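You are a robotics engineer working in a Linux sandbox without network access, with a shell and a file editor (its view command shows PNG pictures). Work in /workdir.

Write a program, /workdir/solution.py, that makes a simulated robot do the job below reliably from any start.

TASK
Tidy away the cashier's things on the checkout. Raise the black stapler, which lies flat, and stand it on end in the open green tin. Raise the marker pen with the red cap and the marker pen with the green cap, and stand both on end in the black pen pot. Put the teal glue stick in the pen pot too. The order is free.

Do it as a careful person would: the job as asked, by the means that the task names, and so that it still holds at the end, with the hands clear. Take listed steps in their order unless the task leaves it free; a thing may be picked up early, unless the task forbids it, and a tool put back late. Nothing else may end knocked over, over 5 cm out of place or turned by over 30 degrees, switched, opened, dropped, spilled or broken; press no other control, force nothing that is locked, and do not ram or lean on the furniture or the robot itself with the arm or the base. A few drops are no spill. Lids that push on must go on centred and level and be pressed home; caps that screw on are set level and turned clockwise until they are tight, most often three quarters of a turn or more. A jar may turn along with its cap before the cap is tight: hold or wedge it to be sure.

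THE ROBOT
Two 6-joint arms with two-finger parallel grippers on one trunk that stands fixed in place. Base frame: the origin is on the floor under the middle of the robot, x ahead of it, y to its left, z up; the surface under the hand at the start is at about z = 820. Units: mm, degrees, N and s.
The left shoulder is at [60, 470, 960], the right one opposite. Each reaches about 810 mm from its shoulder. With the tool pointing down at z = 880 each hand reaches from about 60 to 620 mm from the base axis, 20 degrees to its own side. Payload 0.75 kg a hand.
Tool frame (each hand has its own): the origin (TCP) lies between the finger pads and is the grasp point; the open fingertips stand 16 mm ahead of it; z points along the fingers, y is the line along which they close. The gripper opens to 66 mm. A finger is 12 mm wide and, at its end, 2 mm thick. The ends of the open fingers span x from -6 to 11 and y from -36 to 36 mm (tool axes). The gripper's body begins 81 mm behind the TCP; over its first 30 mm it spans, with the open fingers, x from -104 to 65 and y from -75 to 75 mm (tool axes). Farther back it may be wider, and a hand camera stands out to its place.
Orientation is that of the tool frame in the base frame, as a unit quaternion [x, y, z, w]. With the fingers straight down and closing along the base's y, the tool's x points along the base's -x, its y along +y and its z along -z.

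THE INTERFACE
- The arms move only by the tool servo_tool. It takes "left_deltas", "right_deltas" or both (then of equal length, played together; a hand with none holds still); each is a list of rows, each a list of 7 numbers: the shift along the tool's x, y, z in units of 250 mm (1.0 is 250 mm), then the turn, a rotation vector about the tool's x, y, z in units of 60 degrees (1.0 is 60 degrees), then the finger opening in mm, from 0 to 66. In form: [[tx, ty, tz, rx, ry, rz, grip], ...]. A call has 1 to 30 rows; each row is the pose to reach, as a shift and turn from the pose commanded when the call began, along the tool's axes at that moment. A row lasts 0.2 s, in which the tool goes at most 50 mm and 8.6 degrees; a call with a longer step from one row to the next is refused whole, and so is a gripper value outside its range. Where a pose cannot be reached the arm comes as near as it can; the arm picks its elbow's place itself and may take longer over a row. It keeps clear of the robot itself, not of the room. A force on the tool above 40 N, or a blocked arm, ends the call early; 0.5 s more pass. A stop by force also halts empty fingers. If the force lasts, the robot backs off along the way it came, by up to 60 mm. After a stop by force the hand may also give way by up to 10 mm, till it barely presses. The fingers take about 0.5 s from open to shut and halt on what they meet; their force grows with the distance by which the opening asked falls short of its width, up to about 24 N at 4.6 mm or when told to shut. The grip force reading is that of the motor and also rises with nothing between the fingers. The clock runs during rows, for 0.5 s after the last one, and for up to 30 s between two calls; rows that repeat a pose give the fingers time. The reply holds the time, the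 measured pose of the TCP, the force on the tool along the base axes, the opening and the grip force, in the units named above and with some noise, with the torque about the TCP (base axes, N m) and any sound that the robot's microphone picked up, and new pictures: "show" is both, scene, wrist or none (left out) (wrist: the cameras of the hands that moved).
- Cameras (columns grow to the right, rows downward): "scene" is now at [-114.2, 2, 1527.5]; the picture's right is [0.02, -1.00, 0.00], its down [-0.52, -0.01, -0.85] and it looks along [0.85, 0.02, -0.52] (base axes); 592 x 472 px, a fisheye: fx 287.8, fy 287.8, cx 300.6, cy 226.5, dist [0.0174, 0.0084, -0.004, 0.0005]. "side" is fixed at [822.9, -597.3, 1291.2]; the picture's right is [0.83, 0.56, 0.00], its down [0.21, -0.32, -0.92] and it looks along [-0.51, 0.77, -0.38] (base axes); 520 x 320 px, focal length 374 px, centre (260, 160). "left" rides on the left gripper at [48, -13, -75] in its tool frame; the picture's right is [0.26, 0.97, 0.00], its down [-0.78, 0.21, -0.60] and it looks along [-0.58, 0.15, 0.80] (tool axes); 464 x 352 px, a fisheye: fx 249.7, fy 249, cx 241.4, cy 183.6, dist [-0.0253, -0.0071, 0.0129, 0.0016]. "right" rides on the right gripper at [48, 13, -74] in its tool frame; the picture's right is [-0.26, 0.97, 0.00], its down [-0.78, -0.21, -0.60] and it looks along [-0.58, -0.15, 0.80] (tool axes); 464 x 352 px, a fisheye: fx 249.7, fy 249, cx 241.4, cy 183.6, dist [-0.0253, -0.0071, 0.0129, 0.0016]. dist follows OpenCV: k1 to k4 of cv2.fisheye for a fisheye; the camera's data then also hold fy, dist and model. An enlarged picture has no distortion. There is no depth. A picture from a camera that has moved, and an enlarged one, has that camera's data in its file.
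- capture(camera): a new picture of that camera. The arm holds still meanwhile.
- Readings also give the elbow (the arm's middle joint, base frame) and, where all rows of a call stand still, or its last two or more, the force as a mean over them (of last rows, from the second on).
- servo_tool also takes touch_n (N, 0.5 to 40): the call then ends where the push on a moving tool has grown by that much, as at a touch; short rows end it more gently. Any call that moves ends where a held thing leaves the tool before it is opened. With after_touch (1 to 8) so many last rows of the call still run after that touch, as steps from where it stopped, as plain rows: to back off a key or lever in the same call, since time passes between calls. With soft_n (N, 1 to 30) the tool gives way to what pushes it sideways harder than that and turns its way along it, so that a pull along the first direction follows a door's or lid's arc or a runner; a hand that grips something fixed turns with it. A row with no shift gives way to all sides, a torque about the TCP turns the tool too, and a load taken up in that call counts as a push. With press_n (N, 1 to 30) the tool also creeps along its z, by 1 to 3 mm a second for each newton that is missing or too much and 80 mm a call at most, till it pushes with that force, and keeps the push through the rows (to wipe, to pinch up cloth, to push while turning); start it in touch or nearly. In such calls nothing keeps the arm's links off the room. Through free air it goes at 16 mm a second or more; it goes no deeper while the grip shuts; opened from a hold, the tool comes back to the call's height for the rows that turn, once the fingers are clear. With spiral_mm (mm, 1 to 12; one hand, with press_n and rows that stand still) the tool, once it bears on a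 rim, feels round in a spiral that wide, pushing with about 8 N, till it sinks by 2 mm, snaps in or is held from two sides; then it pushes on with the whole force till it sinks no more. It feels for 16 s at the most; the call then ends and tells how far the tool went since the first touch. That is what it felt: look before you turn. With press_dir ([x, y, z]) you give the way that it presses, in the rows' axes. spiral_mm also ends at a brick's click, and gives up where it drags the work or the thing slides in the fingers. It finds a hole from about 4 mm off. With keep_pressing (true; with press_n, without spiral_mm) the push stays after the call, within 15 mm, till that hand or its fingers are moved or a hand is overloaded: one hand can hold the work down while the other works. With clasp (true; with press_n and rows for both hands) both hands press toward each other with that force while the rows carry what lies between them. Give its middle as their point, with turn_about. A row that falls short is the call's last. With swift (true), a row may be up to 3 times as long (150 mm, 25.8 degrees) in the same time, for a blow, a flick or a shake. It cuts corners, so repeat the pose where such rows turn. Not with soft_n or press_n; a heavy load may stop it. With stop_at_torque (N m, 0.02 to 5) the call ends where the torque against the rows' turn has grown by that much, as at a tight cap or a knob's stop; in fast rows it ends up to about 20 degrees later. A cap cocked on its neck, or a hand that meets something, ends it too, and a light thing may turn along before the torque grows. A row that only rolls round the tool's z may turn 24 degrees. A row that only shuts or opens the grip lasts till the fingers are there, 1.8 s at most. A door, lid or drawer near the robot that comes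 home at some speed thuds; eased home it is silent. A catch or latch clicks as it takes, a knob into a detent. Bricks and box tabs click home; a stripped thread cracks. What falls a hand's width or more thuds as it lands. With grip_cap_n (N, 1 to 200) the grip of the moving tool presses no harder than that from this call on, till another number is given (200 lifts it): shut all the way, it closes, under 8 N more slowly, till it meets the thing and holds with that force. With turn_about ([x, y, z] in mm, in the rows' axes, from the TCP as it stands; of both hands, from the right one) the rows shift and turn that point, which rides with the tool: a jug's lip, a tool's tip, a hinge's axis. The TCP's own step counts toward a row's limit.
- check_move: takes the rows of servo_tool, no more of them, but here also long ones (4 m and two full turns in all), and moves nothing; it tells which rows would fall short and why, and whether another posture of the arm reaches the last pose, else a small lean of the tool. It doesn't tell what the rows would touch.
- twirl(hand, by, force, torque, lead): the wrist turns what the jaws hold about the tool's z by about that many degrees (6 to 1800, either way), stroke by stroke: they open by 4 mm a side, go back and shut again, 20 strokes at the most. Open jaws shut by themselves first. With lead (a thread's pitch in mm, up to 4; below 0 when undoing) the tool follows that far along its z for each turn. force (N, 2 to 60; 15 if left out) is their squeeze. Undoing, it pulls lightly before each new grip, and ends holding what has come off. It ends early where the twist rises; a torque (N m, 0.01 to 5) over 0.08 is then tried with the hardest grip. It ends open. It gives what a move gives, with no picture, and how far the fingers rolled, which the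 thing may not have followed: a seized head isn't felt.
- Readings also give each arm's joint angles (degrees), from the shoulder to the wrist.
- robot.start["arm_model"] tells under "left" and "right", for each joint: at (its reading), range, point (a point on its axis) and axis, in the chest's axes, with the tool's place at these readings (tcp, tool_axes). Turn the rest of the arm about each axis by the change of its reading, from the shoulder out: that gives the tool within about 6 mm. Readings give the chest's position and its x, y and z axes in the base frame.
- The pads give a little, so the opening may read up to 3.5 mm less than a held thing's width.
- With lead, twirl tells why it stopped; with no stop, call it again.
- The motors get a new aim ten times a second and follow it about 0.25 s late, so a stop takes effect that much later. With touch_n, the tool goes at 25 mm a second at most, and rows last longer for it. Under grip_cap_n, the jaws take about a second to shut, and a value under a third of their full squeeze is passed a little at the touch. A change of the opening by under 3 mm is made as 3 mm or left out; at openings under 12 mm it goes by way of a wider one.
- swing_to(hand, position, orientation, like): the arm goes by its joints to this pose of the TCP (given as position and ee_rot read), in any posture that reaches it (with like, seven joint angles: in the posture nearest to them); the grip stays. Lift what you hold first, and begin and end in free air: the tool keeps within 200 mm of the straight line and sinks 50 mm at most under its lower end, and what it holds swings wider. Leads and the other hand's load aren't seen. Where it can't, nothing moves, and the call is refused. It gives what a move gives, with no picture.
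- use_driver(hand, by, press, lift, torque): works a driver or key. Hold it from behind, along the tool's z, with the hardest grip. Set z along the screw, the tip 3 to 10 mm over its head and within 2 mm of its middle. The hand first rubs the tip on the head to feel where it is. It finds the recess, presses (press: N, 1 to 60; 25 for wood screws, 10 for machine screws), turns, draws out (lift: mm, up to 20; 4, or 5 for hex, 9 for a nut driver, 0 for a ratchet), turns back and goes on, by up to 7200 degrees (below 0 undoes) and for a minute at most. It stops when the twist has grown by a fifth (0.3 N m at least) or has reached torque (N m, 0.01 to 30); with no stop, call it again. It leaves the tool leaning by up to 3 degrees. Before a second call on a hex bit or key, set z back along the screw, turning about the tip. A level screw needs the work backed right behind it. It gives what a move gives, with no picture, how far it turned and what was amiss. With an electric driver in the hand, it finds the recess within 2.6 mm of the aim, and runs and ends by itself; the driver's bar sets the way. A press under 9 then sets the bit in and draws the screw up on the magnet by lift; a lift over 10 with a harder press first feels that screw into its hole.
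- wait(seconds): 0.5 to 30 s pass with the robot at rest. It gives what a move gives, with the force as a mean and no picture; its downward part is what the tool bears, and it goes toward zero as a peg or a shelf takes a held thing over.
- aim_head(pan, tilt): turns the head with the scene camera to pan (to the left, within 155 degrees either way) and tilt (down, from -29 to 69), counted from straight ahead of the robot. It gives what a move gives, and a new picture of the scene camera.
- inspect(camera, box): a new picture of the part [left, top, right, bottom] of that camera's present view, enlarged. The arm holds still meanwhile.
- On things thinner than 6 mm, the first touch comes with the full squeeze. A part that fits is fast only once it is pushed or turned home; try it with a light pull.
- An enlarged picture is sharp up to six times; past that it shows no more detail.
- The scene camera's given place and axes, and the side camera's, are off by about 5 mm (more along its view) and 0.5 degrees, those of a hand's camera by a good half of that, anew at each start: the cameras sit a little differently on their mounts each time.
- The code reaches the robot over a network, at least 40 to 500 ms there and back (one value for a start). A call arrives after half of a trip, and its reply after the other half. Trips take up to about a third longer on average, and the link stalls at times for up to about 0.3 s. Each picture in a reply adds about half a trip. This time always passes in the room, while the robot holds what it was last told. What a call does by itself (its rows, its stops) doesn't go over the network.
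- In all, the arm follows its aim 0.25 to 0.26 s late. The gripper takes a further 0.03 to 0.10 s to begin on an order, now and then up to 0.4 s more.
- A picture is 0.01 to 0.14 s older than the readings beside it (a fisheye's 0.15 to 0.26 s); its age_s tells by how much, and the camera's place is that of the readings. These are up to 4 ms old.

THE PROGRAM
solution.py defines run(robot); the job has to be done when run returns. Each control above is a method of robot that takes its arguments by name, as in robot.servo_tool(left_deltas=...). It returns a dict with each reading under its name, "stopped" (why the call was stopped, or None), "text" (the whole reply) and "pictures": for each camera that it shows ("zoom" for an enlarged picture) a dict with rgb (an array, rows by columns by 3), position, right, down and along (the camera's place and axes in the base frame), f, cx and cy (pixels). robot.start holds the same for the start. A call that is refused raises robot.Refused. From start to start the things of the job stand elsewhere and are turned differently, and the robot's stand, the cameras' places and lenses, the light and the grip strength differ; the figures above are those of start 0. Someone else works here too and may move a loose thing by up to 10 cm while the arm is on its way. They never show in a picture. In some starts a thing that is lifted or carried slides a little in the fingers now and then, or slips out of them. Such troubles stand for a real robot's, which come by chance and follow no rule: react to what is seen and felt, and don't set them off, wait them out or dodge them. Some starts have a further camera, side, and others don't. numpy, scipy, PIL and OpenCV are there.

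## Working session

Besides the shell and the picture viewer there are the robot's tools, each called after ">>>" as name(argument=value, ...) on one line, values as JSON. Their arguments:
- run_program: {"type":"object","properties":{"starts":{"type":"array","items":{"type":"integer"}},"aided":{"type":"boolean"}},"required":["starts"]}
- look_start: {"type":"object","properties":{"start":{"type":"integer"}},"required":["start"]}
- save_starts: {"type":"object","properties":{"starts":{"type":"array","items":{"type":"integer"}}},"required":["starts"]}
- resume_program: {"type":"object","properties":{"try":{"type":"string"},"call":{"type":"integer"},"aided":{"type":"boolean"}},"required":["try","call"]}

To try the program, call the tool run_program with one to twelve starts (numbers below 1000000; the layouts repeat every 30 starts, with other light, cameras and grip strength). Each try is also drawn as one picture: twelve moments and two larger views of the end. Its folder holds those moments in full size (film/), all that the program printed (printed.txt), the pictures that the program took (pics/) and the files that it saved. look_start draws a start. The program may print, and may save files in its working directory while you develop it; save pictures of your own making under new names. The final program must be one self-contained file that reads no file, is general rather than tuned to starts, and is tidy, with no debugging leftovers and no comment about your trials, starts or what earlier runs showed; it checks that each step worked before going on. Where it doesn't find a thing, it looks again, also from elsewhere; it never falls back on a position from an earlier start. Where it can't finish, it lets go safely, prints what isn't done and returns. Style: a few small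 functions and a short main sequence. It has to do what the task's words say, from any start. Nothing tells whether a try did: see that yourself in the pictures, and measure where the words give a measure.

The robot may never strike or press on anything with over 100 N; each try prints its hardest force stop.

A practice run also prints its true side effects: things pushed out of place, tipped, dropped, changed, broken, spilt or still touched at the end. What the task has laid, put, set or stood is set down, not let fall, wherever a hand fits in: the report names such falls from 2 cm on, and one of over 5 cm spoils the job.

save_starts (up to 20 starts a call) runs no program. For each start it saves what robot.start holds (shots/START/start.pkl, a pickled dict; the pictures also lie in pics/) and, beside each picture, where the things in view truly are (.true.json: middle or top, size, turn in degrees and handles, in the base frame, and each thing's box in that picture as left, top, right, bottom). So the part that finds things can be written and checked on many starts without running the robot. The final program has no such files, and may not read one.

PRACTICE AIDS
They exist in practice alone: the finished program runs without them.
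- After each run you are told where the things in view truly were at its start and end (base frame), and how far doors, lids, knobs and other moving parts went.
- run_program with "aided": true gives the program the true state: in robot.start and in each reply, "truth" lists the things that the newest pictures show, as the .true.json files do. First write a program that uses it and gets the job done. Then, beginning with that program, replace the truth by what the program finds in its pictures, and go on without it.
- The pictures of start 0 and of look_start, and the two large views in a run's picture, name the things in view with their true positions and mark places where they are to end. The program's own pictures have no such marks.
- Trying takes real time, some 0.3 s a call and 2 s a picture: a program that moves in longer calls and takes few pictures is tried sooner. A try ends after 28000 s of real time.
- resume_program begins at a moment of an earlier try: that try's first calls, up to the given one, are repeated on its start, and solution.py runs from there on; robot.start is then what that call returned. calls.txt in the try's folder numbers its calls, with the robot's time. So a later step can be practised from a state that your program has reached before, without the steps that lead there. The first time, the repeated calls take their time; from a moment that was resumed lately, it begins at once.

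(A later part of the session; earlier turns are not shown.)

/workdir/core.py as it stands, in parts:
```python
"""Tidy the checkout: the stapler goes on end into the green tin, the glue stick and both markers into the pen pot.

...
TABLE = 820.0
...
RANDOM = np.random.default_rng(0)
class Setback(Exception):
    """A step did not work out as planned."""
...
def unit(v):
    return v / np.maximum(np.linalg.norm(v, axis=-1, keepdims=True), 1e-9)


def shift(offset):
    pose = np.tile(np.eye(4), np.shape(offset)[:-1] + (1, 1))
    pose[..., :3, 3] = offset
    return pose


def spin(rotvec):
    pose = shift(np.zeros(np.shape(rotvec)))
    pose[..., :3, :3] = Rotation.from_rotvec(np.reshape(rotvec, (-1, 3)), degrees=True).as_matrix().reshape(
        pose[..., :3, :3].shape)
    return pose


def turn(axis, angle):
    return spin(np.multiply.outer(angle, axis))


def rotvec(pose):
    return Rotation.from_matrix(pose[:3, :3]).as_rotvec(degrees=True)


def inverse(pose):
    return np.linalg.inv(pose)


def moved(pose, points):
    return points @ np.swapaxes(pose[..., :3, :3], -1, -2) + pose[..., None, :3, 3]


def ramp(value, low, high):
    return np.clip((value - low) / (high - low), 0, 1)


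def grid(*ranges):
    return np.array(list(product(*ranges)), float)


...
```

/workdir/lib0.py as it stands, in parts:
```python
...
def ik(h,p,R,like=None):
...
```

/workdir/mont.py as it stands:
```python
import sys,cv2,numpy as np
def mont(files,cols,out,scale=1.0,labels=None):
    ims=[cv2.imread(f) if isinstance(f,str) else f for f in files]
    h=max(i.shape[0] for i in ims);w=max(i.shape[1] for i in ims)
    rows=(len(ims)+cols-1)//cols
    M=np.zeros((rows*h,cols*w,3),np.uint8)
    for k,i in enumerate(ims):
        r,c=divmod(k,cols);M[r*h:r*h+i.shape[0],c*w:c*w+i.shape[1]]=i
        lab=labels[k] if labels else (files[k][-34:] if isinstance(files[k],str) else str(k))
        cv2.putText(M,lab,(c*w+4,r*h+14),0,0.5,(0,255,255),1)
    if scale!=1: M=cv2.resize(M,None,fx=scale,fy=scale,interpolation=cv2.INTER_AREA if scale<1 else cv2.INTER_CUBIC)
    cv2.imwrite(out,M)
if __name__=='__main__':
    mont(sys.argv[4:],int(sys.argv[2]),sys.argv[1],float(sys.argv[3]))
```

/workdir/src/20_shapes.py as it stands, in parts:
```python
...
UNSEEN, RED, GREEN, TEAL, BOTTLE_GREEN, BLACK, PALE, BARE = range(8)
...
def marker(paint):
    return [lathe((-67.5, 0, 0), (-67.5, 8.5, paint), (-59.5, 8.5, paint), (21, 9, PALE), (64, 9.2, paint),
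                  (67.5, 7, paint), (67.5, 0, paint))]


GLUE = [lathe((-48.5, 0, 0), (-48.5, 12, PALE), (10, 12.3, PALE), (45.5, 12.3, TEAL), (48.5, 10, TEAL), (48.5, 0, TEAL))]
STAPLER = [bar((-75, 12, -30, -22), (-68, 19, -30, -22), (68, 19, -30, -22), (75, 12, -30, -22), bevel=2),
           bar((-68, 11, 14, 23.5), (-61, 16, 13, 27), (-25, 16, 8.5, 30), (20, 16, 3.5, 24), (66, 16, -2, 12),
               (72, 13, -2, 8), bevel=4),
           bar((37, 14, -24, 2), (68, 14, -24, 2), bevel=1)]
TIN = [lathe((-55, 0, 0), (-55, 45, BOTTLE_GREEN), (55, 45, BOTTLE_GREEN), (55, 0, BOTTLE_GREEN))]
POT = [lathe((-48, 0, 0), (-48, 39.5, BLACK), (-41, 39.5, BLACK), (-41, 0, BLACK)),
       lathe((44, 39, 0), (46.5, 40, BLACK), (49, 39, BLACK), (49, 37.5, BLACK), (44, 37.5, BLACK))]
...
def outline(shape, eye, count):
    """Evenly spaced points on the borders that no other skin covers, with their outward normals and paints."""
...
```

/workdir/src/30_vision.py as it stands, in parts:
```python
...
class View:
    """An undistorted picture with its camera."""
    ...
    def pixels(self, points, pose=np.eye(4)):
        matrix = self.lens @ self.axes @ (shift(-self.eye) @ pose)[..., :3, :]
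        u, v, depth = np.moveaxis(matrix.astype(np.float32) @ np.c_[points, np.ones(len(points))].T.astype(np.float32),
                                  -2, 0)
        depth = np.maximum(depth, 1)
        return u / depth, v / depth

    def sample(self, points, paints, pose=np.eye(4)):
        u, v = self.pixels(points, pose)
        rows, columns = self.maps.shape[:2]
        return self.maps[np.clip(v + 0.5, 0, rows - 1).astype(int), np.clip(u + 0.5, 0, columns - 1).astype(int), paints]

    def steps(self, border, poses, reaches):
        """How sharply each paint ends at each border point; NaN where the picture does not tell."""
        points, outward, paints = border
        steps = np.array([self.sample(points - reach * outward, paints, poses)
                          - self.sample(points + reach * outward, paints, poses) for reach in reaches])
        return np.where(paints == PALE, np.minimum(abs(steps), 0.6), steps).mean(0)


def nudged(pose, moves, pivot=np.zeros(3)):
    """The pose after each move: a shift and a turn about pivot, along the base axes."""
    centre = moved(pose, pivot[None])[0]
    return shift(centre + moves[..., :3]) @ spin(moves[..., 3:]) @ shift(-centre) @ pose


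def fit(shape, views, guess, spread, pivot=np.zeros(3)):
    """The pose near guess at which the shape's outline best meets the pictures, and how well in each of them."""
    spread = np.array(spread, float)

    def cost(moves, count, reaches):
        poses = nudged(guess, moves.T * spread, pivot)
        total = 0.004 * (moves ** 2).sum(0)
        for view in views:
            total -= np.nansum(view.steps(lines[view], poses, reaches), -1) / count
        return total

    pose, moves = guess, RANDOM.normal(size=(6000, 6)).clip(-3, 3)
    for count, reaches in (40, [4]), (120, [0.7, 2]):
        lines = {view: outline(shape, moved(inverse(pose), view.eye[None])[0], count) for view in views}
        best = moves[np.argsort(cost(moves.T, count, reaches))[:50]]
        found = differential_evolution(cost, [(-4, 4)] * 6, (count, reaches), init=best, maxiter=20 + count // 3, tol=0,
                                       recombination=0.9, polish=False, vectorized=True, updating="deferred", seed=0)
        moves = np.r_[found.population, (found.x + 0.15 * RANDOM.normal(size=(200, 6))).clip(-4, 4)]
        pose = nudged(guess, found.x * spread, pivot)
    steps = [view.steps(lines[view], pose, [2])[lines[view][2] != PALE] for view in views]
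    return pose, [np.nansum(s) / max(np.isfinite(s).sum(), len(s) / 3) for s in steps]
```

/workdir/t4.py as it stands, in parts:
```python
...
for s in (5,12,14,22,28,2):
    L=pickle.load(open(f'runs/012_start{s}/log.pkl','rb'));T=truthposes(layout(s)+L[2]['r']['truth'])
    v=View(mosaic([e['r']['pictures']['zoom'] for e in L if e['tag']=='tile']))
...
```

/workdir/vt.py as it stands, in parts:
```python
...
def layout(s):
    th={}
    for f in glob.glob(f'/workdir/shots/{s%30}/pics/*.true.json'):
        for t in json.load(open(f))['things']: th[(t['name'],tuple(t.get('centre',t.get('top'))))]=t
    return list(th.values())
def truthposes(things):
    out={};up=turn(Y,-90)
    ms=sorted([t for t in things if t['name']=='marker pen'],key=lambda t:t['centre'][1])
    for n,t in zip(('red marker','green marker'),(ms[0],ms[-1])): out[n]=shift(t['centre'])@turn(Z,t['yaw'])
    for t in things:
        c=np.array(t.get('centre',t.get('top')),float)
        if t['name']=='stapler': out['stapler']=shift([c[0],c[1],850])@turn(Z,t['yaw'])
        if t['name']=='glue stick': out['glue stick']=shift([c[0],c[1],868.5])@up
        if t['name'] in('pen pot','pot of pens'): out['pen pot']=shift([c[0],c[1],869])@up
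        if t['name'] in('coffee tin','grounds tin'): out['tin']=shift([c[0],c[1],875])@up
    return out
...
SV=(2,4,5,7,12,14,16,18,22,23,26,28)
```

View /workdir/view/a.png

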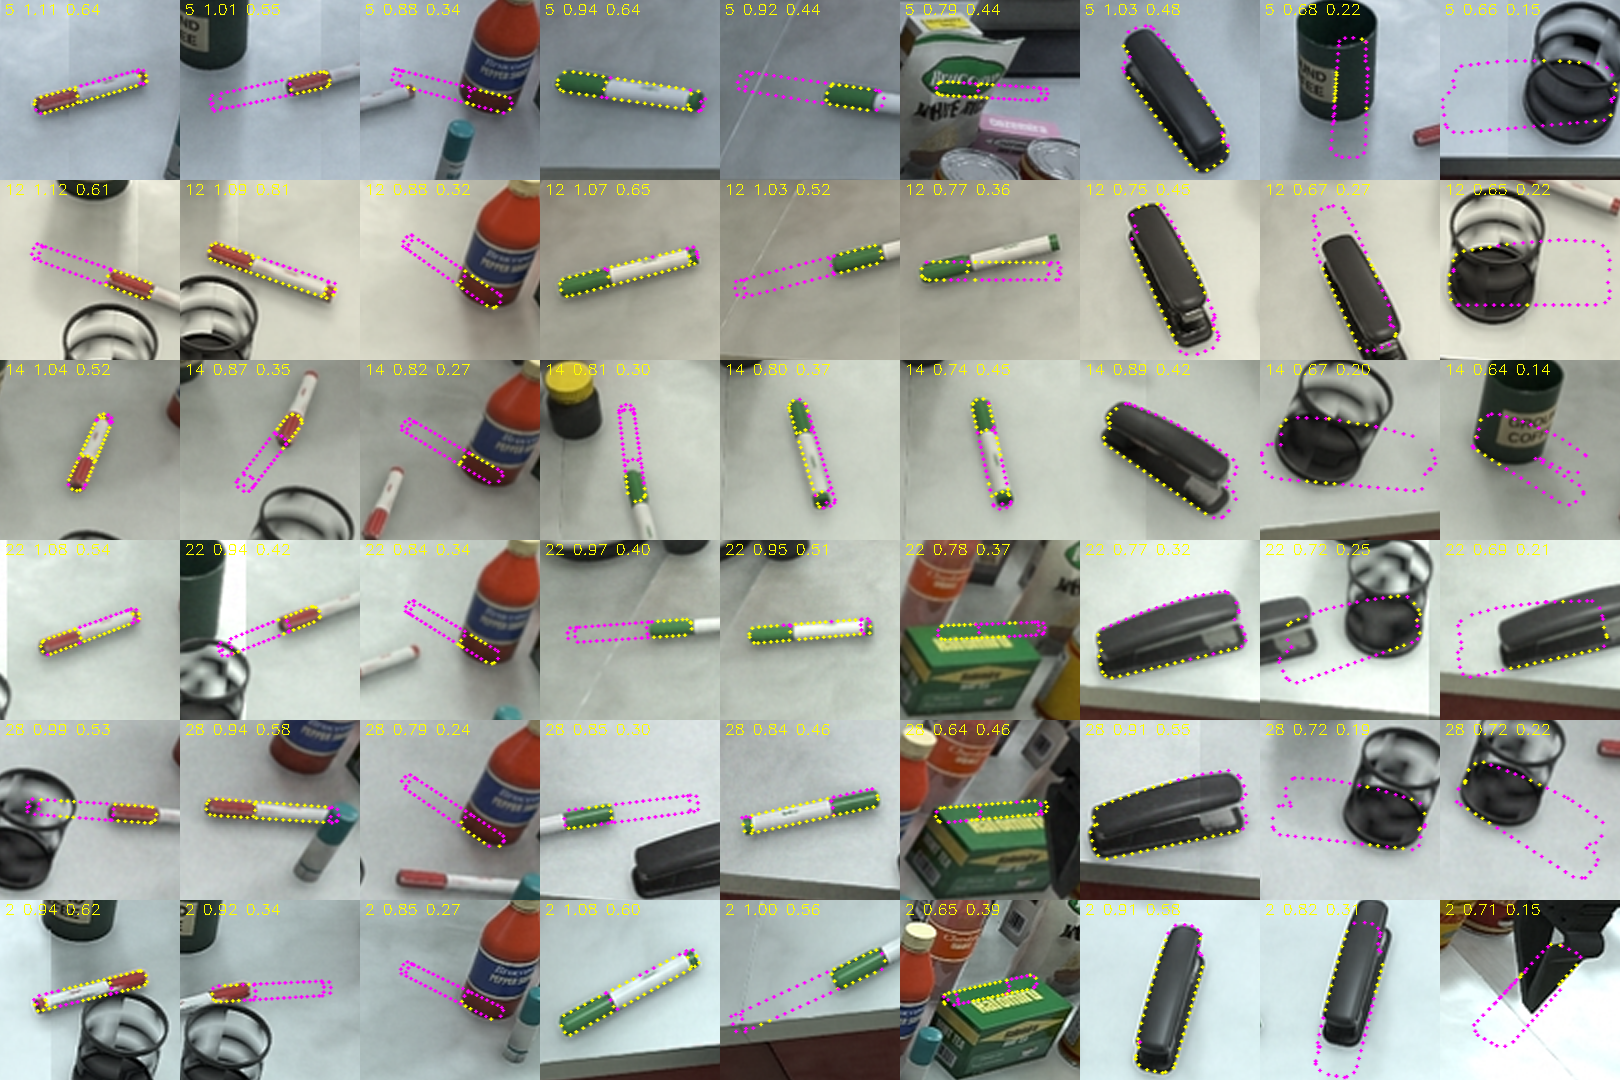

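```bash
cd /workdir && cat > an3.py <<'E'
import pickle,glob,numpy as np
from lib0 import *
import matplotlib; matplotlib.use('Agg'); import matplotlib.pyplot as plt
E
python3 an3.py 2>&1 | tail -1; cat > an3.py <<'E'
import pickle,glob,numpy as np
from lib0 import *
np.set_printoptions(precision=2,suppress=True,linewidth=170)
rows=[]
for f in sorted(glob.glob('runs/0*/log.pkl')):
    if '012' in f: continue
    L=pickle.load(open(f,'rb'));prev={}
    for e in L:
        if 'cp' not in e or 'h' not in e: continue
        h=e['h'];r=e['r'];q=np.delete(r[h+'_joint angles'],2);qc=ik(h,np.array(e['cp']),e['cR'],q)
        if qc is None or r.get('stopped'): prev.pop(h,None);continue
        if h in prev and r['clock']!=prev[h][2]:
            rows.append((f[5:16],e['tag'],h,q,qc-q,q-prev[h][0],qc-prev[h][1]))
        prev[h]=(q,qc,r['clock'])
print(len(rows))
pickle.dump(rows,open('/tmp/rows.pkl','wb'))
for r in rows:
    if r[0].startswith('010') or r[0].startswith('011'): print(r[0][:3],r[1][:6].ljust(6),r[3].round(0),'err',r[4],'dq',r[5].round(1))
E
python3 an3.py | cut -c1-170 | head -70
```

```text
ModuleNotFoundError: No module named 'matplotlib'
461
010 glide  [ 53.  27.  79.  -8.  98. -18.] err [ 0.2  -0.17 -0.03 -0.16 -0.08  0.22] dq [  0.2   2.   10.    0.3 -11.5   1.1]
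010 glide  [ 54.  27.  79.  -8.  98. -18.] err [ 0.15 -0.37 -0.26 -0.19 -0.23  0.42] dq [ 0.1  0.3  0.1  0.  -0.1  0.2]
010 glide  [ 54.  27.  79.  -8.  98. -18.] err [ 0.09 -0.63 -0.51 -0.13 -0.17  0.24] dq [ 0.   0.1  0.  -0.1 -0.2  0.5]
010 glide  [ 54.  27.  79.  -8.  98. -18.] err [ 0.01 -0.84 -0.67 -0.09  0.    0.03] dq [ 0.   0.  -0.1  0.  -0.1  0. ]
010 glide  [ 54.  27.  79.  -8.  98. -18.] err [-0.11 -0.94 -0.76  0.    0.2  -0.13] dq [ 0.   0.  -0.2  0.   0.  -0.1]
010 glide  [ 54.  27.  79.  -8.  98. -18.] err [-0.2  -1.04 -0.9   0.04  0.39 -0.34] dq [0. 0. 0. 0. 0. 0.]
010 glide  [ 53.  27.  79.  -8.  98. -18.] err [-0.18 -1.13 -0.74  0.07  0.39 -0.35] dq [-0.1  0.  -0.3  0.   0.2 -0.2]
010 glide  [ 53.  28.  81.  -8.  95. -18.] err [-0.21 -0.34  0.15  0.01 -0.37  0.09] dq [ 0.   0.4  2.1  0.2 -3.4  0.1]
010 glide  [ 53.  29.  83.  -8.  91. -17.] err [-0.08 -0.01 -0.19 -0.07  0.15  0.2 ] dq [-0.1  1.7  2.3  0.  -3.4  0.7]
010 glide  [ 54.  30.  84.  -8.  89. -16.] err [-0.21  1.48  0.33  0.1  -1.15 -0.86] dq [ 0.2  0.8  0.8 -0.2 -2.   1.6]
010 line   [ 53.  29.  84.  -9.  87. -16.] err [0.26 0.36 0.12 0.33 0.11 0.93] dq [-0.3 -0.3 -0.2 -0.3 -0.1 -1. ]
010 line   [ 54.  28.  80.  -9.  94. -17.] err [ 0.06 -1.88 -0.71  0.    0.69  0.71] dq [ 0.2 -1.1 -3.7  0.3  7.2 -1. ]
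010 wait   [ 54.  28.  80.  -9.  94. -17.] err [ 0.06 -1.78 -0.71  0.    0.59  0.81] dq [ 0.  -0.1  0.   0.   0.1 -0.1]
010 line   [ 54.  25.  56. -10. 120. -22.] err [ 0.06 -0.55 -1.54 -0.24  1.13  0.81] dq [  0.   -2.7 -23.8  -1.2  25.2  -4.6]
010 joints [ 34.  26.  64.  39. 109. -78.] err [-0.13 -0.21  0.82  0.28 -0.85  0.76] dq [-19.3   1.2   7.9  49.2 -10.6 -56.3]
010 joints [  25.   27.   69.   62.  103. -104.] err [-0.03 -0.39  0.81  0.18 -0.93  0.36] dq [ -9.2   0.9   4.8  23.3  -5.8 -25.9]
010 wait   [  25.   28.   69.   63.  103. -104.] err [-0.03 -0.69  0.71 -0.12 -0.93  0.56] dq [ 0.   0.3  0.1  0.3  0.  -0.2]
010 joints [ 44.  27.  60.  13. 115. -49.] err [ 0.36 -1.93 -0.45 -0.44  0.16  1.52] dq [ 19.1  -0.3  -9.1 -49.4  11.5  55.4]
010 joints [ 53.  26.  56. -10. 120. -22.] err [ 0.46 -1.45 -1.24 -0.64  0.83  1.31] dq [  9.   -1.2  -4.  -23.    5.2  26.5]
010 glide  [ 54.  24.  74.  -8. 105. -19.] err [ 0.18 -1.53 -0.07 -0.01  0.51  1.35] dq [  0.6  -1.8  17.4   1.3 -14.8   3.5]
010 glide  [ 54.  26.  83.  -8.  93. -17.] err [-0.04  0.52 -0.03  0.16  0.41  1.32] dq [  0.    2.1   9.1   0.6 -12.4   1.6]
010 glide  [ 54.  29.  83.  -8.  93. -17.] err [-0.18  0.41 -0.61 -0.13  0.44  0.97] dq [-0.1  2.9  0.   0.4 -0.1  0.3]
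010 glide  [ 54.  29.  82.  -8.  93. -17.] err [-0.34  0.08 -0.55 -0.13  0.2   0.81] dq [ 0.   0.1 -0.3 -0.2  0.   0. ]
010 line   [ 54.  30.  82.  -8.  91. -17.] err [-0.34  0.22  0.23 -0.12 -0.01  1.01] dq [ 0.   0.6  0.   0.  -1.3  0. ]
010 line   [ 54.  30.  83.  -8.  91. -17.] err [ 0.04  1.11  0.12  0.17 -0.55 -0.08] dq [ 0.  -1.1 -0.2 -0.2  0.5  0.1]
010 line   [ 54.  26.  60.  -9. 119. -21.] err [ 0.24 -1.08 -0.38  0.02  0.26  0.16] dq [ -0.2  -3.5 -23.3  -1.   28.4  -4.5]
010 swing  [  0. -27. 103.  -0. 105.  -0.] err [-0.3  -1.    0.14  0.1  -0.14  0.3 ] dq [-53.2 -53.3  43.6   8.6 -14.3  20.9]
010 swing  [ 37.  -4. 112.  20.  55. 129.] err [ 0.24 -0.05 -0.05  0.01 -0.36  0.57] dq [ 37.   22.8   9.   20.1 -49.9 129.2]
010 glide  [ 38.   1. 120.  24.  42. 123.] err [ 0.12  0.1   0.18  0.52 -0.52 -0.14] dq [  0.4   5.3   8.    4.3 -13.1  -5.8]
010 glide  [ 38.   1. 120.  24.  42. 123.] err [ 0.01  0.1   0.09  0.57 -0.28 -0.44] dq [ 0.   0.2  0.1  0.2 -0.2 -0.3]
010 glide  [ 38.   4. 122.  27.  37. 119.] err [-0.12  0.07  0.02  0.63  0.03 -0.78] dq [ 0.   2.9  2.1  2.7 -4.5 -3.4]
010 glide  [ 38.   7. 124.  32.  34. 114.] err [-0.09  0.02  0.01 -0.18 -0.13  0.24] dq [-0.2  3.2  1.8  4.4 -3.9 -5.7]
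010 glide  [ 37.  11. 126.  36.  29. 109.] err [ 0.07 -0.23 -0.   -0.42 -0.04  0.84] dq [-0.2  3.7  1.4  3.9 -4.4 -4.7]
010 glide  [ 37.  11. 126.  36.  29. 109.] err [ 0.25 -0.21  0.1  -0.33 -0.17  0.44] dq [ 0.   0.4  0.   0.2 -0.3  0.2]
010 glide  [ 37.  11. 126.  36.  29. 109.] err [ 0.36 -0.13  0.19 -0.1  -0.33  0.24] dq [ 0.1  0.   0.1  0.1 -0.2 -0.3]
010 line   [ 38.  11. 126.  36.  28. 110.] err [ 0.26 -0.23  0.09  0.1  -0.23 -0.36] dq [ 0.1  0.1  0.1 -0.2 -0.1  0.6]
010 line   [ 38.   6. 124.  27.  36. 119.] err [ 0.06 -2.16 -0.62  0.17  0.18  0.06] dq [ 0.2 -4.9 -2.3 -8.2  8.   9.2]
010 wait   [ 38.   6. 124.  27.  37. 119.] err [ 0.06 -2.06 -0.62  0.27  0.08 -0.04] dq [ 0.  -0.1  0.  -0.1  0.1  0.1]
010 line   [ 38.  -5. 108.  18.  61. 133.] err [ 0.06 -1.81 -1.39  0.15  0.69  0.08] dq [  0.  -11.  -15.8  -9.2  24.7  13.8]
010 joints [ 56.  -1. 107. -37.  60. 110.] err [ 0.3  -0.31 -0.81 -0.9  -0.22  0.06] dq [ 18.    3.9  -0.8 -54.9  -1.3 -22.5]
010 joints [ 67.   2. 107. -70.  58.  97.] err [ 0.24 -0.17 -0.85 -0.97 -0.04 -0.35] dq [ 11.    3.1  -0.1 -33.5  -1.5 -13.1]
010 wait   [ 67.   2. 107. -70.  58.  97.] err [ 0.24 -0.27 -0.85 -0.87 -0.04 -0.35] dq [ 0.   0.1  0.  -0.1  0.   0. ]
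010 joints [ 49.  -1. 106. -15.  61. 119.] err [-0.2  -2.27 -0.33 -0.02  0.07  0.46] dq [-17.8  -3.4  -0.3  55.1   2.1  21.7]
010 joints [ 38.  -4. 107.  18.  62. 132.] err [-0.14 -2.11 -0.29  0.35 -0.11  0.28] dq [-11.   -3.4   0.1  33.2   1.5  13.7]
010 glide  [ 38.  -3. 119.  24.  45. 124.] err [-0.16 -0.14  0.12  0.42 -0.45 -0.4 ] dq [ -0.4   1.5  12.5   5.8 -17.   -7.9]
010 glide  [ 37.   3. 123.  29.  36. 117.] err [ 0.78  1.72  0.19 -0.26 -0.09  0.31] dq [-0.9  6.   4.   5.7 -9.5 -7.9]
010 glide  [ 37.   5. 123.  29.  36. 117.] err [ 0.45  0.44 -0.1  -0.32  0.6   0.74] dq [ 0.1 -0.1  0.1  0.2  0.  -0.6]
010 line   [ 37.   5. 124.  29.  34. 116.] err [ 0.35  1.72  0.09  0.43  0.08 -0.12] dq [ 0.1  0.   0.5  0.6 -1.2 -0.8]
010 line   [ 38.   6. 124.  31.  34. 115.] err [ 0.03 -0.01 -0.04 -0.06 -0.86  0.71] dq [ 0.   0.   0.  -0.1  0.9 -0.5]
010 line   [ 37.  -6. 104.  18.  64. 132.] err [ 0.13 -1.12 -0.25 -0.42 -0.59  1.23] dq [ -0.1 -11.8 -20.1 -12.4  30.3  17.8]
010 swing  [  0. -27. 104.   0. 105.   0.] err [-0.5  -1.1  -0.46 -0.1   0.26 -0.5 ] dq [ -36.9  -21.    -0.4  -18.4   40.8 -132. ]
010 swing  [ 55.  40.  49. -10. 115. -25.] err [ 0.18 -0.11 -1.11 -0.28  0.33 -0.08] dq [ 54.2  67.  -55.1 -10.   10.7 -25.1]
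010 glide  [ 55.  41.  58. -10. 104. -23.] err [ 0.13 -0.34  0.12  0.09 -0.33  0.36] dq [  0.3   1.    9.5   0.1 -11.5   1.7]
010 glide  [ 55.  41.  59.  -9. 103. -23.] err [ 0.01 -0.19 -0.12 -0.11  0.02  0.46] dq [ 0.   0.   0.6  0.5 -0.5  0.3]
010 glide  [ 55.  42.  61.  -9. 100. -22.] err [-0.1  -0.29  0.05 -0.12 -0.07  0.37] dq [ 0.   1.4  2.4  0.  -3.5  0.9]
010 glide  [ 55.  43.  63.  -9.  96. -21.] err [ 0.1   0.3   0.75 -0.03  0.02  0.49] dq [-0.3  0.9  1.5  0.  -3.7  0.4]
010 glide  [ 55.  43.  64.  -9.  94. -20.] err [ 0.31  2.59  1.4  -0.2   0.48 -0.32] dq [-0.1 -0.3  1.   0.3 -2.7  1.2]
010 glide  [ 55.  43.  64.  -9.  93. -20.] err [ 0.61  5.64  1.34 -0.16  0.67 -0.78] dq [ 0.1  0.1  0.   0.  -0.1 -0.2]
010 line   [ 55.  43.  64.  -9.  93. -20.] err [ 0.28  2.56  1.01 -0.17  0.25 -0.25] dq [ 0.   0.   0.   0.  -0.2  0.1]
010 line   [ 55.  43.  62.  -9. 100. -22.] err [-0.02 -0.64 -0.89 -0.01  0.56 -0.18] dq [ 0.3 -0.2 -1.7 -0.3  6.6 -1.2]
010 wait   [ 55.  43.  62.  -9. 100. -22.] err [-0.02 -0.64 -0.69 -0.01  0.36 -0.18] dq [ 0.   0.  -0.2  0.   0.2  0. ]
011 glide  [ 19.  17.  92.   0.  71. 104.] err [-0.29 -0.22  0.53  0.02 -0.62 -0.17] dq [ -0.2   3.1  10.8   0.  -14.6   0.6]
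011 glide  [ 19.  19.  95.   0.  66. 104.] err [-0.19 -0.24  0.09  0.07 -0.31  0.03] dq [-0.2  1.7  3.   0.  -4.4 -0.7]
011 glide  [ 19.  21.  97.   0.  62. 104.] err [ 0.02  0.02 -0.03 -0.06 -0.15  0.3 ] dq [-0.1  1.9  2.   0.2 -4.3  0. ]
011 glide  [ 19.  23.  98.   0.  59. 104.] err [ 0.24  0.11 -0.21 -0.25  0.04  0.55] dq [ 0.   1.9  1.4  0.  -3.1  0. ]
011 line   [ 19.  23.  98.   0.  59. 104.] err [ 0.24  0.01 -0.21 -0.25  0.04  0.65] dq [ 0.   0.1  0.   0.   0.  -0.1]
011 line   [ 19.  21.  96.   0.  65. 104.] err [ 0.04 -2.46 -1.65 -0.15  0.86  0.05] dq [ 0.2 -1.4 -2.  -0.1  6.5  0.6]
011 lift   [ 19.  21.  96.   0.  65. 104.] err [ 0.04 -2.46 -1.65 -0.15  0.86  0.05] dq [0. 0. 0. 0. 0. 0.]
011 line   [ 19.  16.  77.   0.  90. 104.] err [-0.06 -2.24 -1.61 -0.15  0.79 -0.07] dq [  0.1  -5.5 -19.7   0.   25.    0.1]
```

```bash
cd /workdir && cat >> src/20_shapes.py <<'E'
class Thing:
    """A thing of the job. Its x is its long axis, and rests are the poses it can take on the counter."""

    def __init__(self, name, shape, rests, home=None, grips=(), bite=0, width=0, lean=0):
        self.name, self.shape, self.rests = name, shape, rests
        self.home, self.grips, self.bite, self.width, self.lean = home, grips, bite, width, lean
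        quads = np.concatenate([part.quads.reshape(-1, 4, 3) for part in shape])
        self.half, self.radius = quads[..., :2].max((0, 1))
        self.skin_points = np.unique(np.linspace(quads[:, 0], quads[:, 3], 30).reshape(-1, 3).round(), axis=0)
        self.points = self.skin_points[np.unique(self.skin_points // 12, axis=0, return_index=True)[1]]
        self.round = shape is not STAPLER
        self.pose, self.stowed, self.setbacks = None, False, 0


def describe_things():
    """The two containers, then the things that go into them."""
    def standing(height):
        return shift(Z * height / 2) @ turn(Y, -90)

    tin, pot = Thing("green tin", TIN, [standing(110)]), Thing("pen pot", POT, [standing(98)])
    return [tin, pot,
            Thing("stapler", STAPLER, [shift(30 * Z)], tin, grips=(28, 36, 44), bite=18, width=32),
            Thing("glue stick", GLUE, [standing(97), shift(12.3 * Z)], pot, grips=(34,), bite=13, width=24.5),
            Thing("red marker", marker(RED), [shift(9 * Z)], pot, grips=(47,), bite=7.5, width=18, lean=7),
            Thing("green marker", marker(GREEN), [shift(9 * Z)], pot, grips=(47,), bite=7.5, width=18, lean=7)]


def block(near, far):
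    """Points on the faces of a tapered block between two rectangles of (x0, x1, y0, y1, z)."""
    sizes = max(near[1] - near[0], far[1] - far[0]), max(near[3] - near[2], far[3] - far[2]), near[4] - far[4]
    share = grid(*[np.linspace(0, 1, 2 + int(size / 16)) for size in sizes])
    share = share[((share == 0) | (share == 1)).any(1)]
    x0, x1, y0, y1, z = (np.array(near) + np.subtract(far, near) * share[:, 2:]).T
    return np.c_[x0 + (x1 - x0) * share[:, 0], y0 + (y1 - y0) * share[:, 1], z]


FINGER = block((-6, 11, 0, 2, 16), (-30, 30, 0, 22, -70))
HAND_BODY = [block((-22, 22, -75, 75, -75), (-22, 22, -75, 75, -100)),
             block((-38, 22, -28, 28, -100), (-30, 30, -30, 30, -230)),
             block((-118, -65, -26, 26, -92), (-118, -38, -26, 26, -138)),
             block((36, 65, -28, 28, -75), (22, 65, -28, 28, -100))]


def fingers(opening):
    return [(FINGER + Y * opening / 2) * [1, side, 1] for side in (1, -1)]


def hand_points(opening):
    return np.concatenate(fingers(opening) + HAND_BODY)


E
python3 - <<'E'
s=open('/workdir/src/30_vision.py').read()
s=s.replace('''    def steps(self''','''    def cover(self, clouds, margin):
        """The pixels within margin of the convex hulls of these clouds of points."""
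        mask = np.zeros(self.maps.shape[:2], np.uint8)
        for points in clouds:
            depth = (points - self.eye) @ self.axes[2]
            if (depth > 15).any():
                hull = cv2.convexHull(np.stack(self.pixels(points[depth > 15]), 1).astype(np.int32))
                cv2.fillConvexPoly(mask, hull, 1)
                cv2.polylines(mask, [hull], True, 1, 1 + int(2 * margin * self.lens[0, 0] / depth.max()))
        return mask > 0

    def ignore(self, clouds, margin):
        self.maps[self.cover(clouds, margin)] = np.nan
        return self

    def steps(self''')
s=s[:s.index("def nudged")]+'''def nudged(pose, moves, pivot):
    """The pose after each move: a shift and a turn about the point pivot, along the base axes."""
    return shift(pivot + moves[..., :3]) @ spin(moves[..., 3:]) @ shift(-pivot) @ pose


def outline_in(view, shape, pose, count):
    return outline(shape, moved(inverse(pose), view.eye[None])[0], count)


def fit(shape, views, guess, spread, pivot=None):
    """The pose near guess whose outline best meets the pictures. Spread is the doubt in x, y, z and about them."""
    spread, pivot = np.array(spread, float), guess[:3, 3] if pivot is None else pivot

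    def cost(moves, lines, reaches):
        poses = nudged(guess, moves.T * spread, pivot)
        return 0.004 * (moves ** 2).sum(0) - sum(np.nan_to_num(view.steps(line, poses, reaches)).mean(-1)
                                                 for view, line in zip(views, lines))

    pose, moves = guess, RANDOM.normal(size=(8000, 6)).clip(-3, 3)
    for count, reaches in (50, [4]), (120, [0.7, 2]):
        lines = [outline_in(view, shape, pose, count) for view in views]
        best = moves[np.argsort(cost(moves.T, lines, reaches))[:50]]
        found = differential_evolution(cost, [(-4, 4)] * 6, (lines, reaches), init=best, maxiter=20 + count // 3,
                                       tol=0, recombination=0.9, polish=False, vectorized=True, updating="deferred",
                                       seed=0)
        moves = np.r_[found.population, (found.x + 0.15 * RANDOM.normal(size=(200, 6))).clip(-4, 4)]
        pose = nudged(guess, found.x * spread, pivot)
    return pose


def support(shape, view, pose, pale=0.3):
    """The share of the outline that the picture bears out, from 0 to 1. Pale edges count for less."""
    line = outline_in(view, shape, pose, 120)
    steps, weights = view.steps(line, pose, [2]), np.where(line[2] == PALE, pale, 1)
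    return np.nansum(steps * weights) / max(weights[np.isfinite(steps)].sum(), weights.sum() / 3)


def likely_poses(shape, rest, view, spots, count):
    """The few poses at these spots of the counter that look most like the shape at rest."""
    spots = np.c_[spots, np.full(len(spots), TABLE)]
    facing = shift(spots) @ turn(Z, np.degrees(np.arctan2(*(spots - view.eye).T[1::-1])))
    middle = facing[np.linalg.norm(spots - spots.mean(0), axis=1).argmin()]
    turned = turn(Z, np.arange(0, 1 if stands(rest) else 360, 12)) @ rest
    scores = []
    for local in turned:
        line, poses = outline_in(view, shape, middle @ local, 48), facing @ local
        around = view.sample(line[0][::2] + 6 * line[1][::2], BARE, poses)
        steps = view.steps([part[line[2] != PALE] for part in line], poses, [4])
        scores.append(np.nan_to_num(steps).mean(1) + 0.4 * np.nan_to_num(around).mean(1))
    scores, found = np.array(scores), []
    for _ in range(count):
        way, spot = np.unravel_index(scores.argmax(), scores.shape)
        found.append(facing[spot] @ turned[way])
        alike = turned[:, :3, 0] @ turned[way, :3, 0] > 0
        scores[np.ix_(alike, np.linalg.norm(spots - spots[spot], axis=1) < 45)] = -np.inf
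    return found


def stands(pose):
    return abs(pose[2, 0]) > 0.7


def find_near(thing, view, centre, sure_of_counter=True):
    """The thing's pose on the counter around centre, or None where the picture does not show it."""
    spots = centre[:2] + grid(range(-120, 121, 5), range(-120, 121, 5))
    spread = [4, 4, 0.2, 0.2, 0.2, 5] if sure_of_counter else [5, 5, 6, 2.5, 2.5, 5]
    poses = [fit(thing.shape, [view], guess, spread)
             for rest in thing.rests for guess in likely_poses(thing.shape, rest, view, spots, 3)]
    best = max(poses, key=lambda pose: support(thing.shape, view, pose))
    return best if support(thing.shape, view, best) > 0.45 else None


'''
open('/workdir/src/30_vision.py','w').write(s)
E
cat > src/40_room.py <<'E'
# ---------------------------------------------------------------- free space

CELL = 4.0
ROOM_CORNER, ROOM_SIZE = np.array([100, -900, TABLE]), (200, 450, 105)
CELLS = ROOM_CORNER + CELL * np.c_[np.indices(ROOM_SIZE[:2]).reshape(2, -1).T, np.zeros(ROOM_SIZE[0] * ROOM_SIZE[1])]
FAR = 48.0


def cell_of(points):
    index = np.clip((points - ROOM_CORNER) / CELL + 0.5, 0, np.subtract(ROOM_SIZE, 1)).astype(int)
    return tuple(np.moveaxis(index, -1, 0))


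def clutter(view, things):
    """For each cell, the most that an unknown thing can rise there, and how far the cell lies inside the counter."""
    def morph(mask, operation, size):
        return cv2.morphologyEx(mask.astype(np.uint8), operation, np.ones((size, size))) > 0

    def at(mask, height):
        u, v = view.pixels(CELLS + Z * height)
        return ndimage.map_coordinates(mask, [v, u], order=0, mode="nearest").reshape(ROOM_SIZE[:2])

    known = view.cover([moved(t.pose, t.points) for t in things if t.pose is not None], 12)
    contrast = ndimage.morphological_gradient(np.nan_to_num(view.maps[..., PALE]), 3)
    busy = ~(view.maps[..., BARE] > 0.5) | (contrast > 0.45)
    busy = morph(morph(busy & ~known, cv2.MORPH_CLOSE, 5), cv2.MORPH_OPEN, 4)
    patches = ndimage.label(~at(busy, 0))[0]
    bare = np.argwhere(patches == np.bincount(patches.ravel())[1:].argmax() + 1)[:, ::-1]
    counter = cv2.fillConvexPoly(np.zeros(ROOM_SIZE[:2], np.uint8), cv2.convexHull(bare.astype(np.int32)), 1)
    inside = ndimage.distance_transform_edt(counter) * CELL
    columns = [at(busy, 0) & (inside > 16)] + [at(busy | known, height) for height in range(10, 340, 10)]
    return 10.0 * np.cumprod(columns, 0).sum(0), inside


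class Room:
    """Distances to what stands on the counter, leaving out the thing in hand."""

    def __init__(self, heights, inside, things):
        self.inside, heights = inside, heights.copy()
        for thing in things:
            points = moved(thing.pose, thing.skin_points)
            np.maximum.at(heights, cell_of(points)[:2], points[:, 2] - TABLE)
        layers = np.stack([cv2.distanceTransform((heights <= CELL * k).astype(np.uint8), cv2.DIST_L2, 5)
                           for k in range(ROOM_SIZE[2])], -1).clip(0, FAR / CELL) ** 2
        self.field = layers.copy()
        for k in range(1, int(FAR / CELL)):
            np.minimum(self.field[..., k:], layers[..., :-k] + k * k, out=self.field[..., k:])
        self.field = np.sqrt(self.field) * CELL - CELL / 2

    def gap(self, poses, points, counter=True):
        """The least clearance of the points at each pose."""
        points = moved(poses, points)
        gap = self.field[cell_of(points)].min(-1)
        return np.minimum(gap, points[..., 2].min(-1) - TABLE) if counter else gap


E
cat > src/50_arm.py <<'E'
# ---------------------------------------------------------------- arms and cameras

UPPER_ARM, FOREARM, HAND = np.array([59.5, 0, 300]), 300.0, 199.8
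JOINT_LOW, JOINT_HIGH = np.array([-172, -95, 40, -172, 10, -172]), np.array([172, 66, 165, 172, 123, 172])
LAG_RISING, LAG_FALLING = np.array([0.2, 0.1, 0.2, 0.3, 0.4, 0.5]), -np.array([0.2, 1.6, 1.0, 0.3, 0.4, 0.5])
ROW_TURNS = np.array([3, 2.5, 3, 6, 5, 7])
OPEN = 66.0


class Arm:
    """One arm. Joint angles are those of the right arm; the left one's are mirrored."""

    def __init__(self, robot, name):
        self.robot, self.name, side = robot, name, 1 if name == "left" else -1
        self.shoulder = np.array([60, 470 * side, 960])
        self.mirror = np.array([-side, 1, 1, -side, 1, -side])
        self.rest = shift([260, 470 * side, 1130]) @ turn(Y, 180)
        self.opening, self.holding = OPEN, False
        self.read(robot.start)
        self.aim = self.pose
        self.mount = inverse(self.pose) @ camera_pose(robot.start["pictures"][name])

    def read(self, reply):
        self.pose = shift(reply[self.name + "_position"])
        self.pose[:3, :3] = Rotation.from_quat(reply[self.name + "_ee_rot"]).as_matrix()
        self.joints = np.delete(reply[self.name + "_joint angles"], 2) * self.mirror
        self.width = reply[self.name + "_gripper_width"]
        if reply.get("stopped"):
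            self.aim = self.pose
            raise Setback(reply["stopped"].split(";")[0])

    def forward(self, joints):
        q = np.moveaxis(joints, -1, 0)
        return (shift(self.shoulder) @ turn(Z, q[0]) @ turn(Y, q[1]) @ shift(UPPER_ARM) @ turn(Y, q[2])
                @ shift(FOREARM * Z) @ turn(Z, q[3]) @ turn(Y, q[4]) @ turn(Z, q[5]) @ shift(HAND * Z))

    def solve(self, poses):
        """The joint angles for these poses; a pose out of reach gives a straight elbow."""
        x, y, z = np.moveaxis(poses[..., :3, 3] - HAND * poses[..., :3, 2] - self.shoulder, -1, 0)
        upper, crank = np.linalg.norm(UPPER_ARM), np.arctan2(UPPER_ARM[0], UPPER_ARM[2])
        bend = np.arccos(np.clip((x * x + y * y + z * z - upper ** 2 - FOREARM ** 2) / (2 * upper * FOREARM), -1, 1))
        lean = np.arctan2(np.hypot(x, y), z) - np.arctan2(FOREARM * np.sin(bend), upper + FOREARM * np.cos(bend))
        q = np.degrees([np.arctan2(y, x), lean - crank, bend + crank])
        m = turn(Y, -q[1] - q[2]) @ turn(Z, -q[0]) @ poses
        wrist = [np.arctan2(m[..., 1, 2], m[..., 0, 2]), np.arccos(m[..., 2, 2].clip(-1, 1)),
                 np.arctan2(m[..., 2, 1], -m[..., 2, 0])]
        return np.stack([*q, *np.degrees(wrist)], -1)

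    def send(self, poses):
        """Command these poses, one per row."""
        for first in range(0, len(poses), 18):
            steps = inverse(self.aim) @ poses[first:first + 18]
            rows = [[*step[:3, 3] / 250, *rotvec(step) / 60, self.opening] for step in steps]
            reply = self.robot.servo_tool(**{self.name + "_deltas": np.array(rows).tolist()})
            self.aim = self.aim @ steps[-1]
            self.read(reply)

    def follow(self, path, speed):
        """Run along a path of joint angles at up to speed mm per row, commanding ahead by the joints' friction."""
        lag = self.solve(self.aim) - self.joints
        if abs(path[-1] - path[0]).max() > 6:
            lag = lag.clip(LAG_FALLING, LAG_RISING)
        commands = [self.solve(self.aim)]
        for joints, step in zip(path[1:], np.diff(path, axis=0) * len(path)):
            lag = np.select([step > 0.15, step < -0.15], [np.maximum(lag, LAG_RISING), np.minimum(lag, LAG_FALLING)], lag)
            commands.append(joints + lag)
        commands = np.array(commands)
        poses = self.forward(commands)
        steps = inverse(poses[:-1]) @ poses[1:]
        rows = np.max([np.linalg.norm(steps[:, :3, 3], axis=1) / speed, np.linalg.norm(rotvec(steps), axis=1) / 7.5,
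                       (abs(np.diff(commands, axis=0)) / ROW_TURNS).max(1)], 0)
        rows = np.r_[0, np.cumsum(rows + 1e-6)]
        marks = np.linspace(0, rows[-1], int(rows[-1]) + 2)[1:]
        self.send(self.forward(np.transpose([np.interp(marks, rows, column) for column in commands.T])))

    def slide(self, goal, speed=12):
        """One straight move of the tool."""
        share = np.linspace(0, 1, 9)[:, None]
        poses = (shift(share * (goal - self.pose)[:3, 3]) @ self.pose @ spin(share * rotvec(inverse(self.pose) @ goal)))
        path = self.solve(poses)
        if not np.isfinite(strain(path[-1])) or abs(np.diff(path, axis=0)).max() > 30:
            raise Setback(f"the {self.name} hand cannot reach")
        self.follow(path, speed)

    def settle(self, goal, within=1.5, speed=12):
        """Slide to goal and correct until the tool is there or bears on something; tell whether it bears."""
        for _ in range(6):
            self.slide(goal, speed)
            if self.bearing() or (np.linalg.norm((goal - self.pose)[:3, 3]) < within
                                  and np.linalg.norm(rotvec(inverse(self.pose) @ goal)) < 1):
                break
        return self.bearing()

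    def bearing(self):
        """A free tool hangs below its command, so one that stays above it rests on something."""
        return self.pose[2, 3] - self.aim[2, 3] > 7

    def grip(self, opening):
        self.opening = opening
        self.send(np.array([self.aim] * 3))

    def swing(self, pose):
        reply = self.robot.swing_to(hand=self.name, position=pose[:3, 3].tolist(),
                                    orientation=Rotation.from_matrix(pose[:3, :3]).as_quat().tolist(),
                                    like=np.insert(self.solve(pose) * self.mirror, 2, 0).tolist())
        self.aim = pose
        self.read(reply)

    def lookout(self, target):
        """A high pose from which the hand's camera looks down on target."""
        x, y, z = target - self.shoulder
        out = np.clip(np.hypot(x, y) - 430, 110, 330)
        tilt = np.degrees(np.arctan2(np.hypot(x, y) - out, 420 - z)) - 12
        return (shift(self.shoulder) @ turn(Z, np.degrees(np.arctan2(y, x))) @ shift([out, 0, 420])
                @ turn(Y, 180 - tilt) @ shift(HAND * Z))

    def blocks(self):
        return [moved(self.pose, part) for part in fingers(self.width) + HAND_BODY]

    def look(self, target, size):
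        view = zoom(self.robot, self.name, self.pose @ self.mount, target, size)
        return view.ignore(self.blocks()[:2], 2)


def strain(joints):
    """A cost for postures near the arm's limits, infinite beyond them."""
    q = np.moveaxis(joints, -1, 0)
    bend, roll = np.radians(q[4:])
    camera_to_forearm = -0.885 * np.sin(bend) * np.cos(roll) - 0.465 * np.cos(bend)
    cost = (9 * ramp(q[2], 68, 44) ** 2 + 4 * ramp(q[2], 145, 165) ** 2 + 8 * ramp(q[4], 40, 10) ** 2
            + 8 * ramp(q[4], 110, 123) ** 2 + 8 * ramp(np.maximum(abs(q[3]), abs(q[5])), 150, 172) ** 2
            + 8 * ramp(camera_to_forearm, 0.75, 0.9) ** 2)
    within = ((joints > JOINT_LOW) & (joints < JOINT_HIGH)).all(-1) & (camera_to_forearm < 0.9)
    return np.where(within, cost, np.inf)


def camera_pose(picture):
    pose = shift(picture["position"])
    pose[:3, :3] = np.transpose([picture["right"], picture["down"], picture["along"]])
    return pose


def zoom(robot, camera, pose, target, size):
    """An enlarged view about size mm across around target, from the fisheye camera that stands at pose."""
    lens = robot.start["pictures"][camera]
    ray = moved(inverse(pose), target[None])[0]
    centre = [lens["cx"], lens["cy"]] + lens["f"] * np.arccos(unit(ray)[2]) * unit(ray[:2])
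    limits = np.array(lens["rgb"].shape[1::-1])
    reach = min(lens["f"] * np.arctan(size / 2 / np.linalg.norm(ray)), limits.min() / 2)
    centre = np.clip(centre, reach, limits - reach)
    box = np.r_[centre - reach, centre + reach].astype(int).tolist()
    return View(robot.inspect(camera=camera, box=box)["pictures"]["zoom"])


E
sed -i 's/return Rotation.from_matrix(pose\[:3, :3\]).as_rotvec/return Rotation.from_matrix(pose[..., :3, :3]).as_rotvec/' src/10_geometry.py
cat src/*.py > core.py
cat > t5.py <<'E'
from vt import *
ALL=grid(range(200,800,7),range(-760,761,7))
ims=[];lab=[];store={}
for s in SV:
    L=pickle.load(open(f'runs/012_start{s}/log.pkl','rb'));T=truthposes(layout(s)+L[2]['r']['truth'])
    v=View([e['r']['pictures']['zoom'] for e in L if e['tag']=='wide'][0]);things=describe_things();t=time.time();row=[]
    for th in things:
        c=likely_poses(th.shape,th.rests[0],v,ALL,5);n=th.name.replace('green tin','tin')
        ok=[n in T and np.linalg.norm((p-T[n])[:3,3])<100 for p in c];row.append(''.join('*' if o else '.' for o in ok))
        th.pose=find_near(th,v,c[0][:3,3])
        if th.pose is None: th.pose=max([fit(th.shape,[v],p,[4,4,.2,.2,.2,5]) for p in c],key=lambda p:support(th.shape,v,p))
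    t1=time.time();H,ins=clutter(v,things);t2=time.time();room=Room(H,ins,things)
    print(s,row,'%.1f %.1f %.1f'%(t1-t,t2-t1,time.time()-t2))
    store[s]=H,ins
    im=cv2.applyColorMap((H/340*255).astype(np.uint8),cv2.COLORMAP_JET);im[H==0]=200;im[ins==0]=60
    im[room.field[...,2]<1]=np.where((H==0)[room.field[...,2]<1][:,None],0,im[room.field[...,2]<1])
    for t in layout(s):
        if 'size' in t and 'centre' in t:
            c=(np.array(t['centre'][:2])-ROOM_CORNER[:2])/4
            cv2.polylines(im,[cv2.boxPoints(((c[1],c[0]),(t['size'][1]/4,t['size'][0]/4),-t['yaw'])).astype(np.int32)],True,(255,255,255))
    ims.append(im[::-1,::-1].copy());lab.append(str(s))
mont(ims,3,'view/a.png',1.3,lab);pickle.dump(store,open('/tmp/H.pkl','wb'))
E
python3 t5.py
```

```text
2 ['**...', '*....', '**...', '*.*..', '*....', '****.'] 7.9 0.1 0.4
4 ['*.*..', '*....', '***..', '*....', '*....', '**..*'] 8.0 0.1 0.4
5 ['**...', '*..*.', '**...', '*...*', '**...', '**...'] 7.8 0.1 0.4
7 ['*.*.*', '*..*.', '**.**', '***..', '*....', '***..'] 8.2 0.1 0.4
12 ['.....', '*....', '**...', '**...', '**...', '**...'] 7.1 0.1 0.4
14 ['***..', '.*...', '**..*', '**...', '**...', '***.*'] 8.0 0.1 0.4
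16 ['**...', '*....', '**...', '**...', '*....', '**.**'] 7.6 0.1 0.4
18 ['**..*', '*....', '*.*..', '*.*..', '***..', '**...'] 8.1 0.1 0.4
22 ['*...*', '*....', '*...*', '*..*.', '.**..', '*....'] 8.3 0.1 0.4
23 ['***..', '*....', '**...', '*....', '*.*..', '**...'] 7.6 0.1 0.4
26 ['**..*', '*....', '***..', '**...', '**...', '**.*.'] 7.6 0.1 0.3
28 ['*.*.*', '*....', '**...', '*.*..', '**.*.', '**...'] 7.5 0.1 0.3
```

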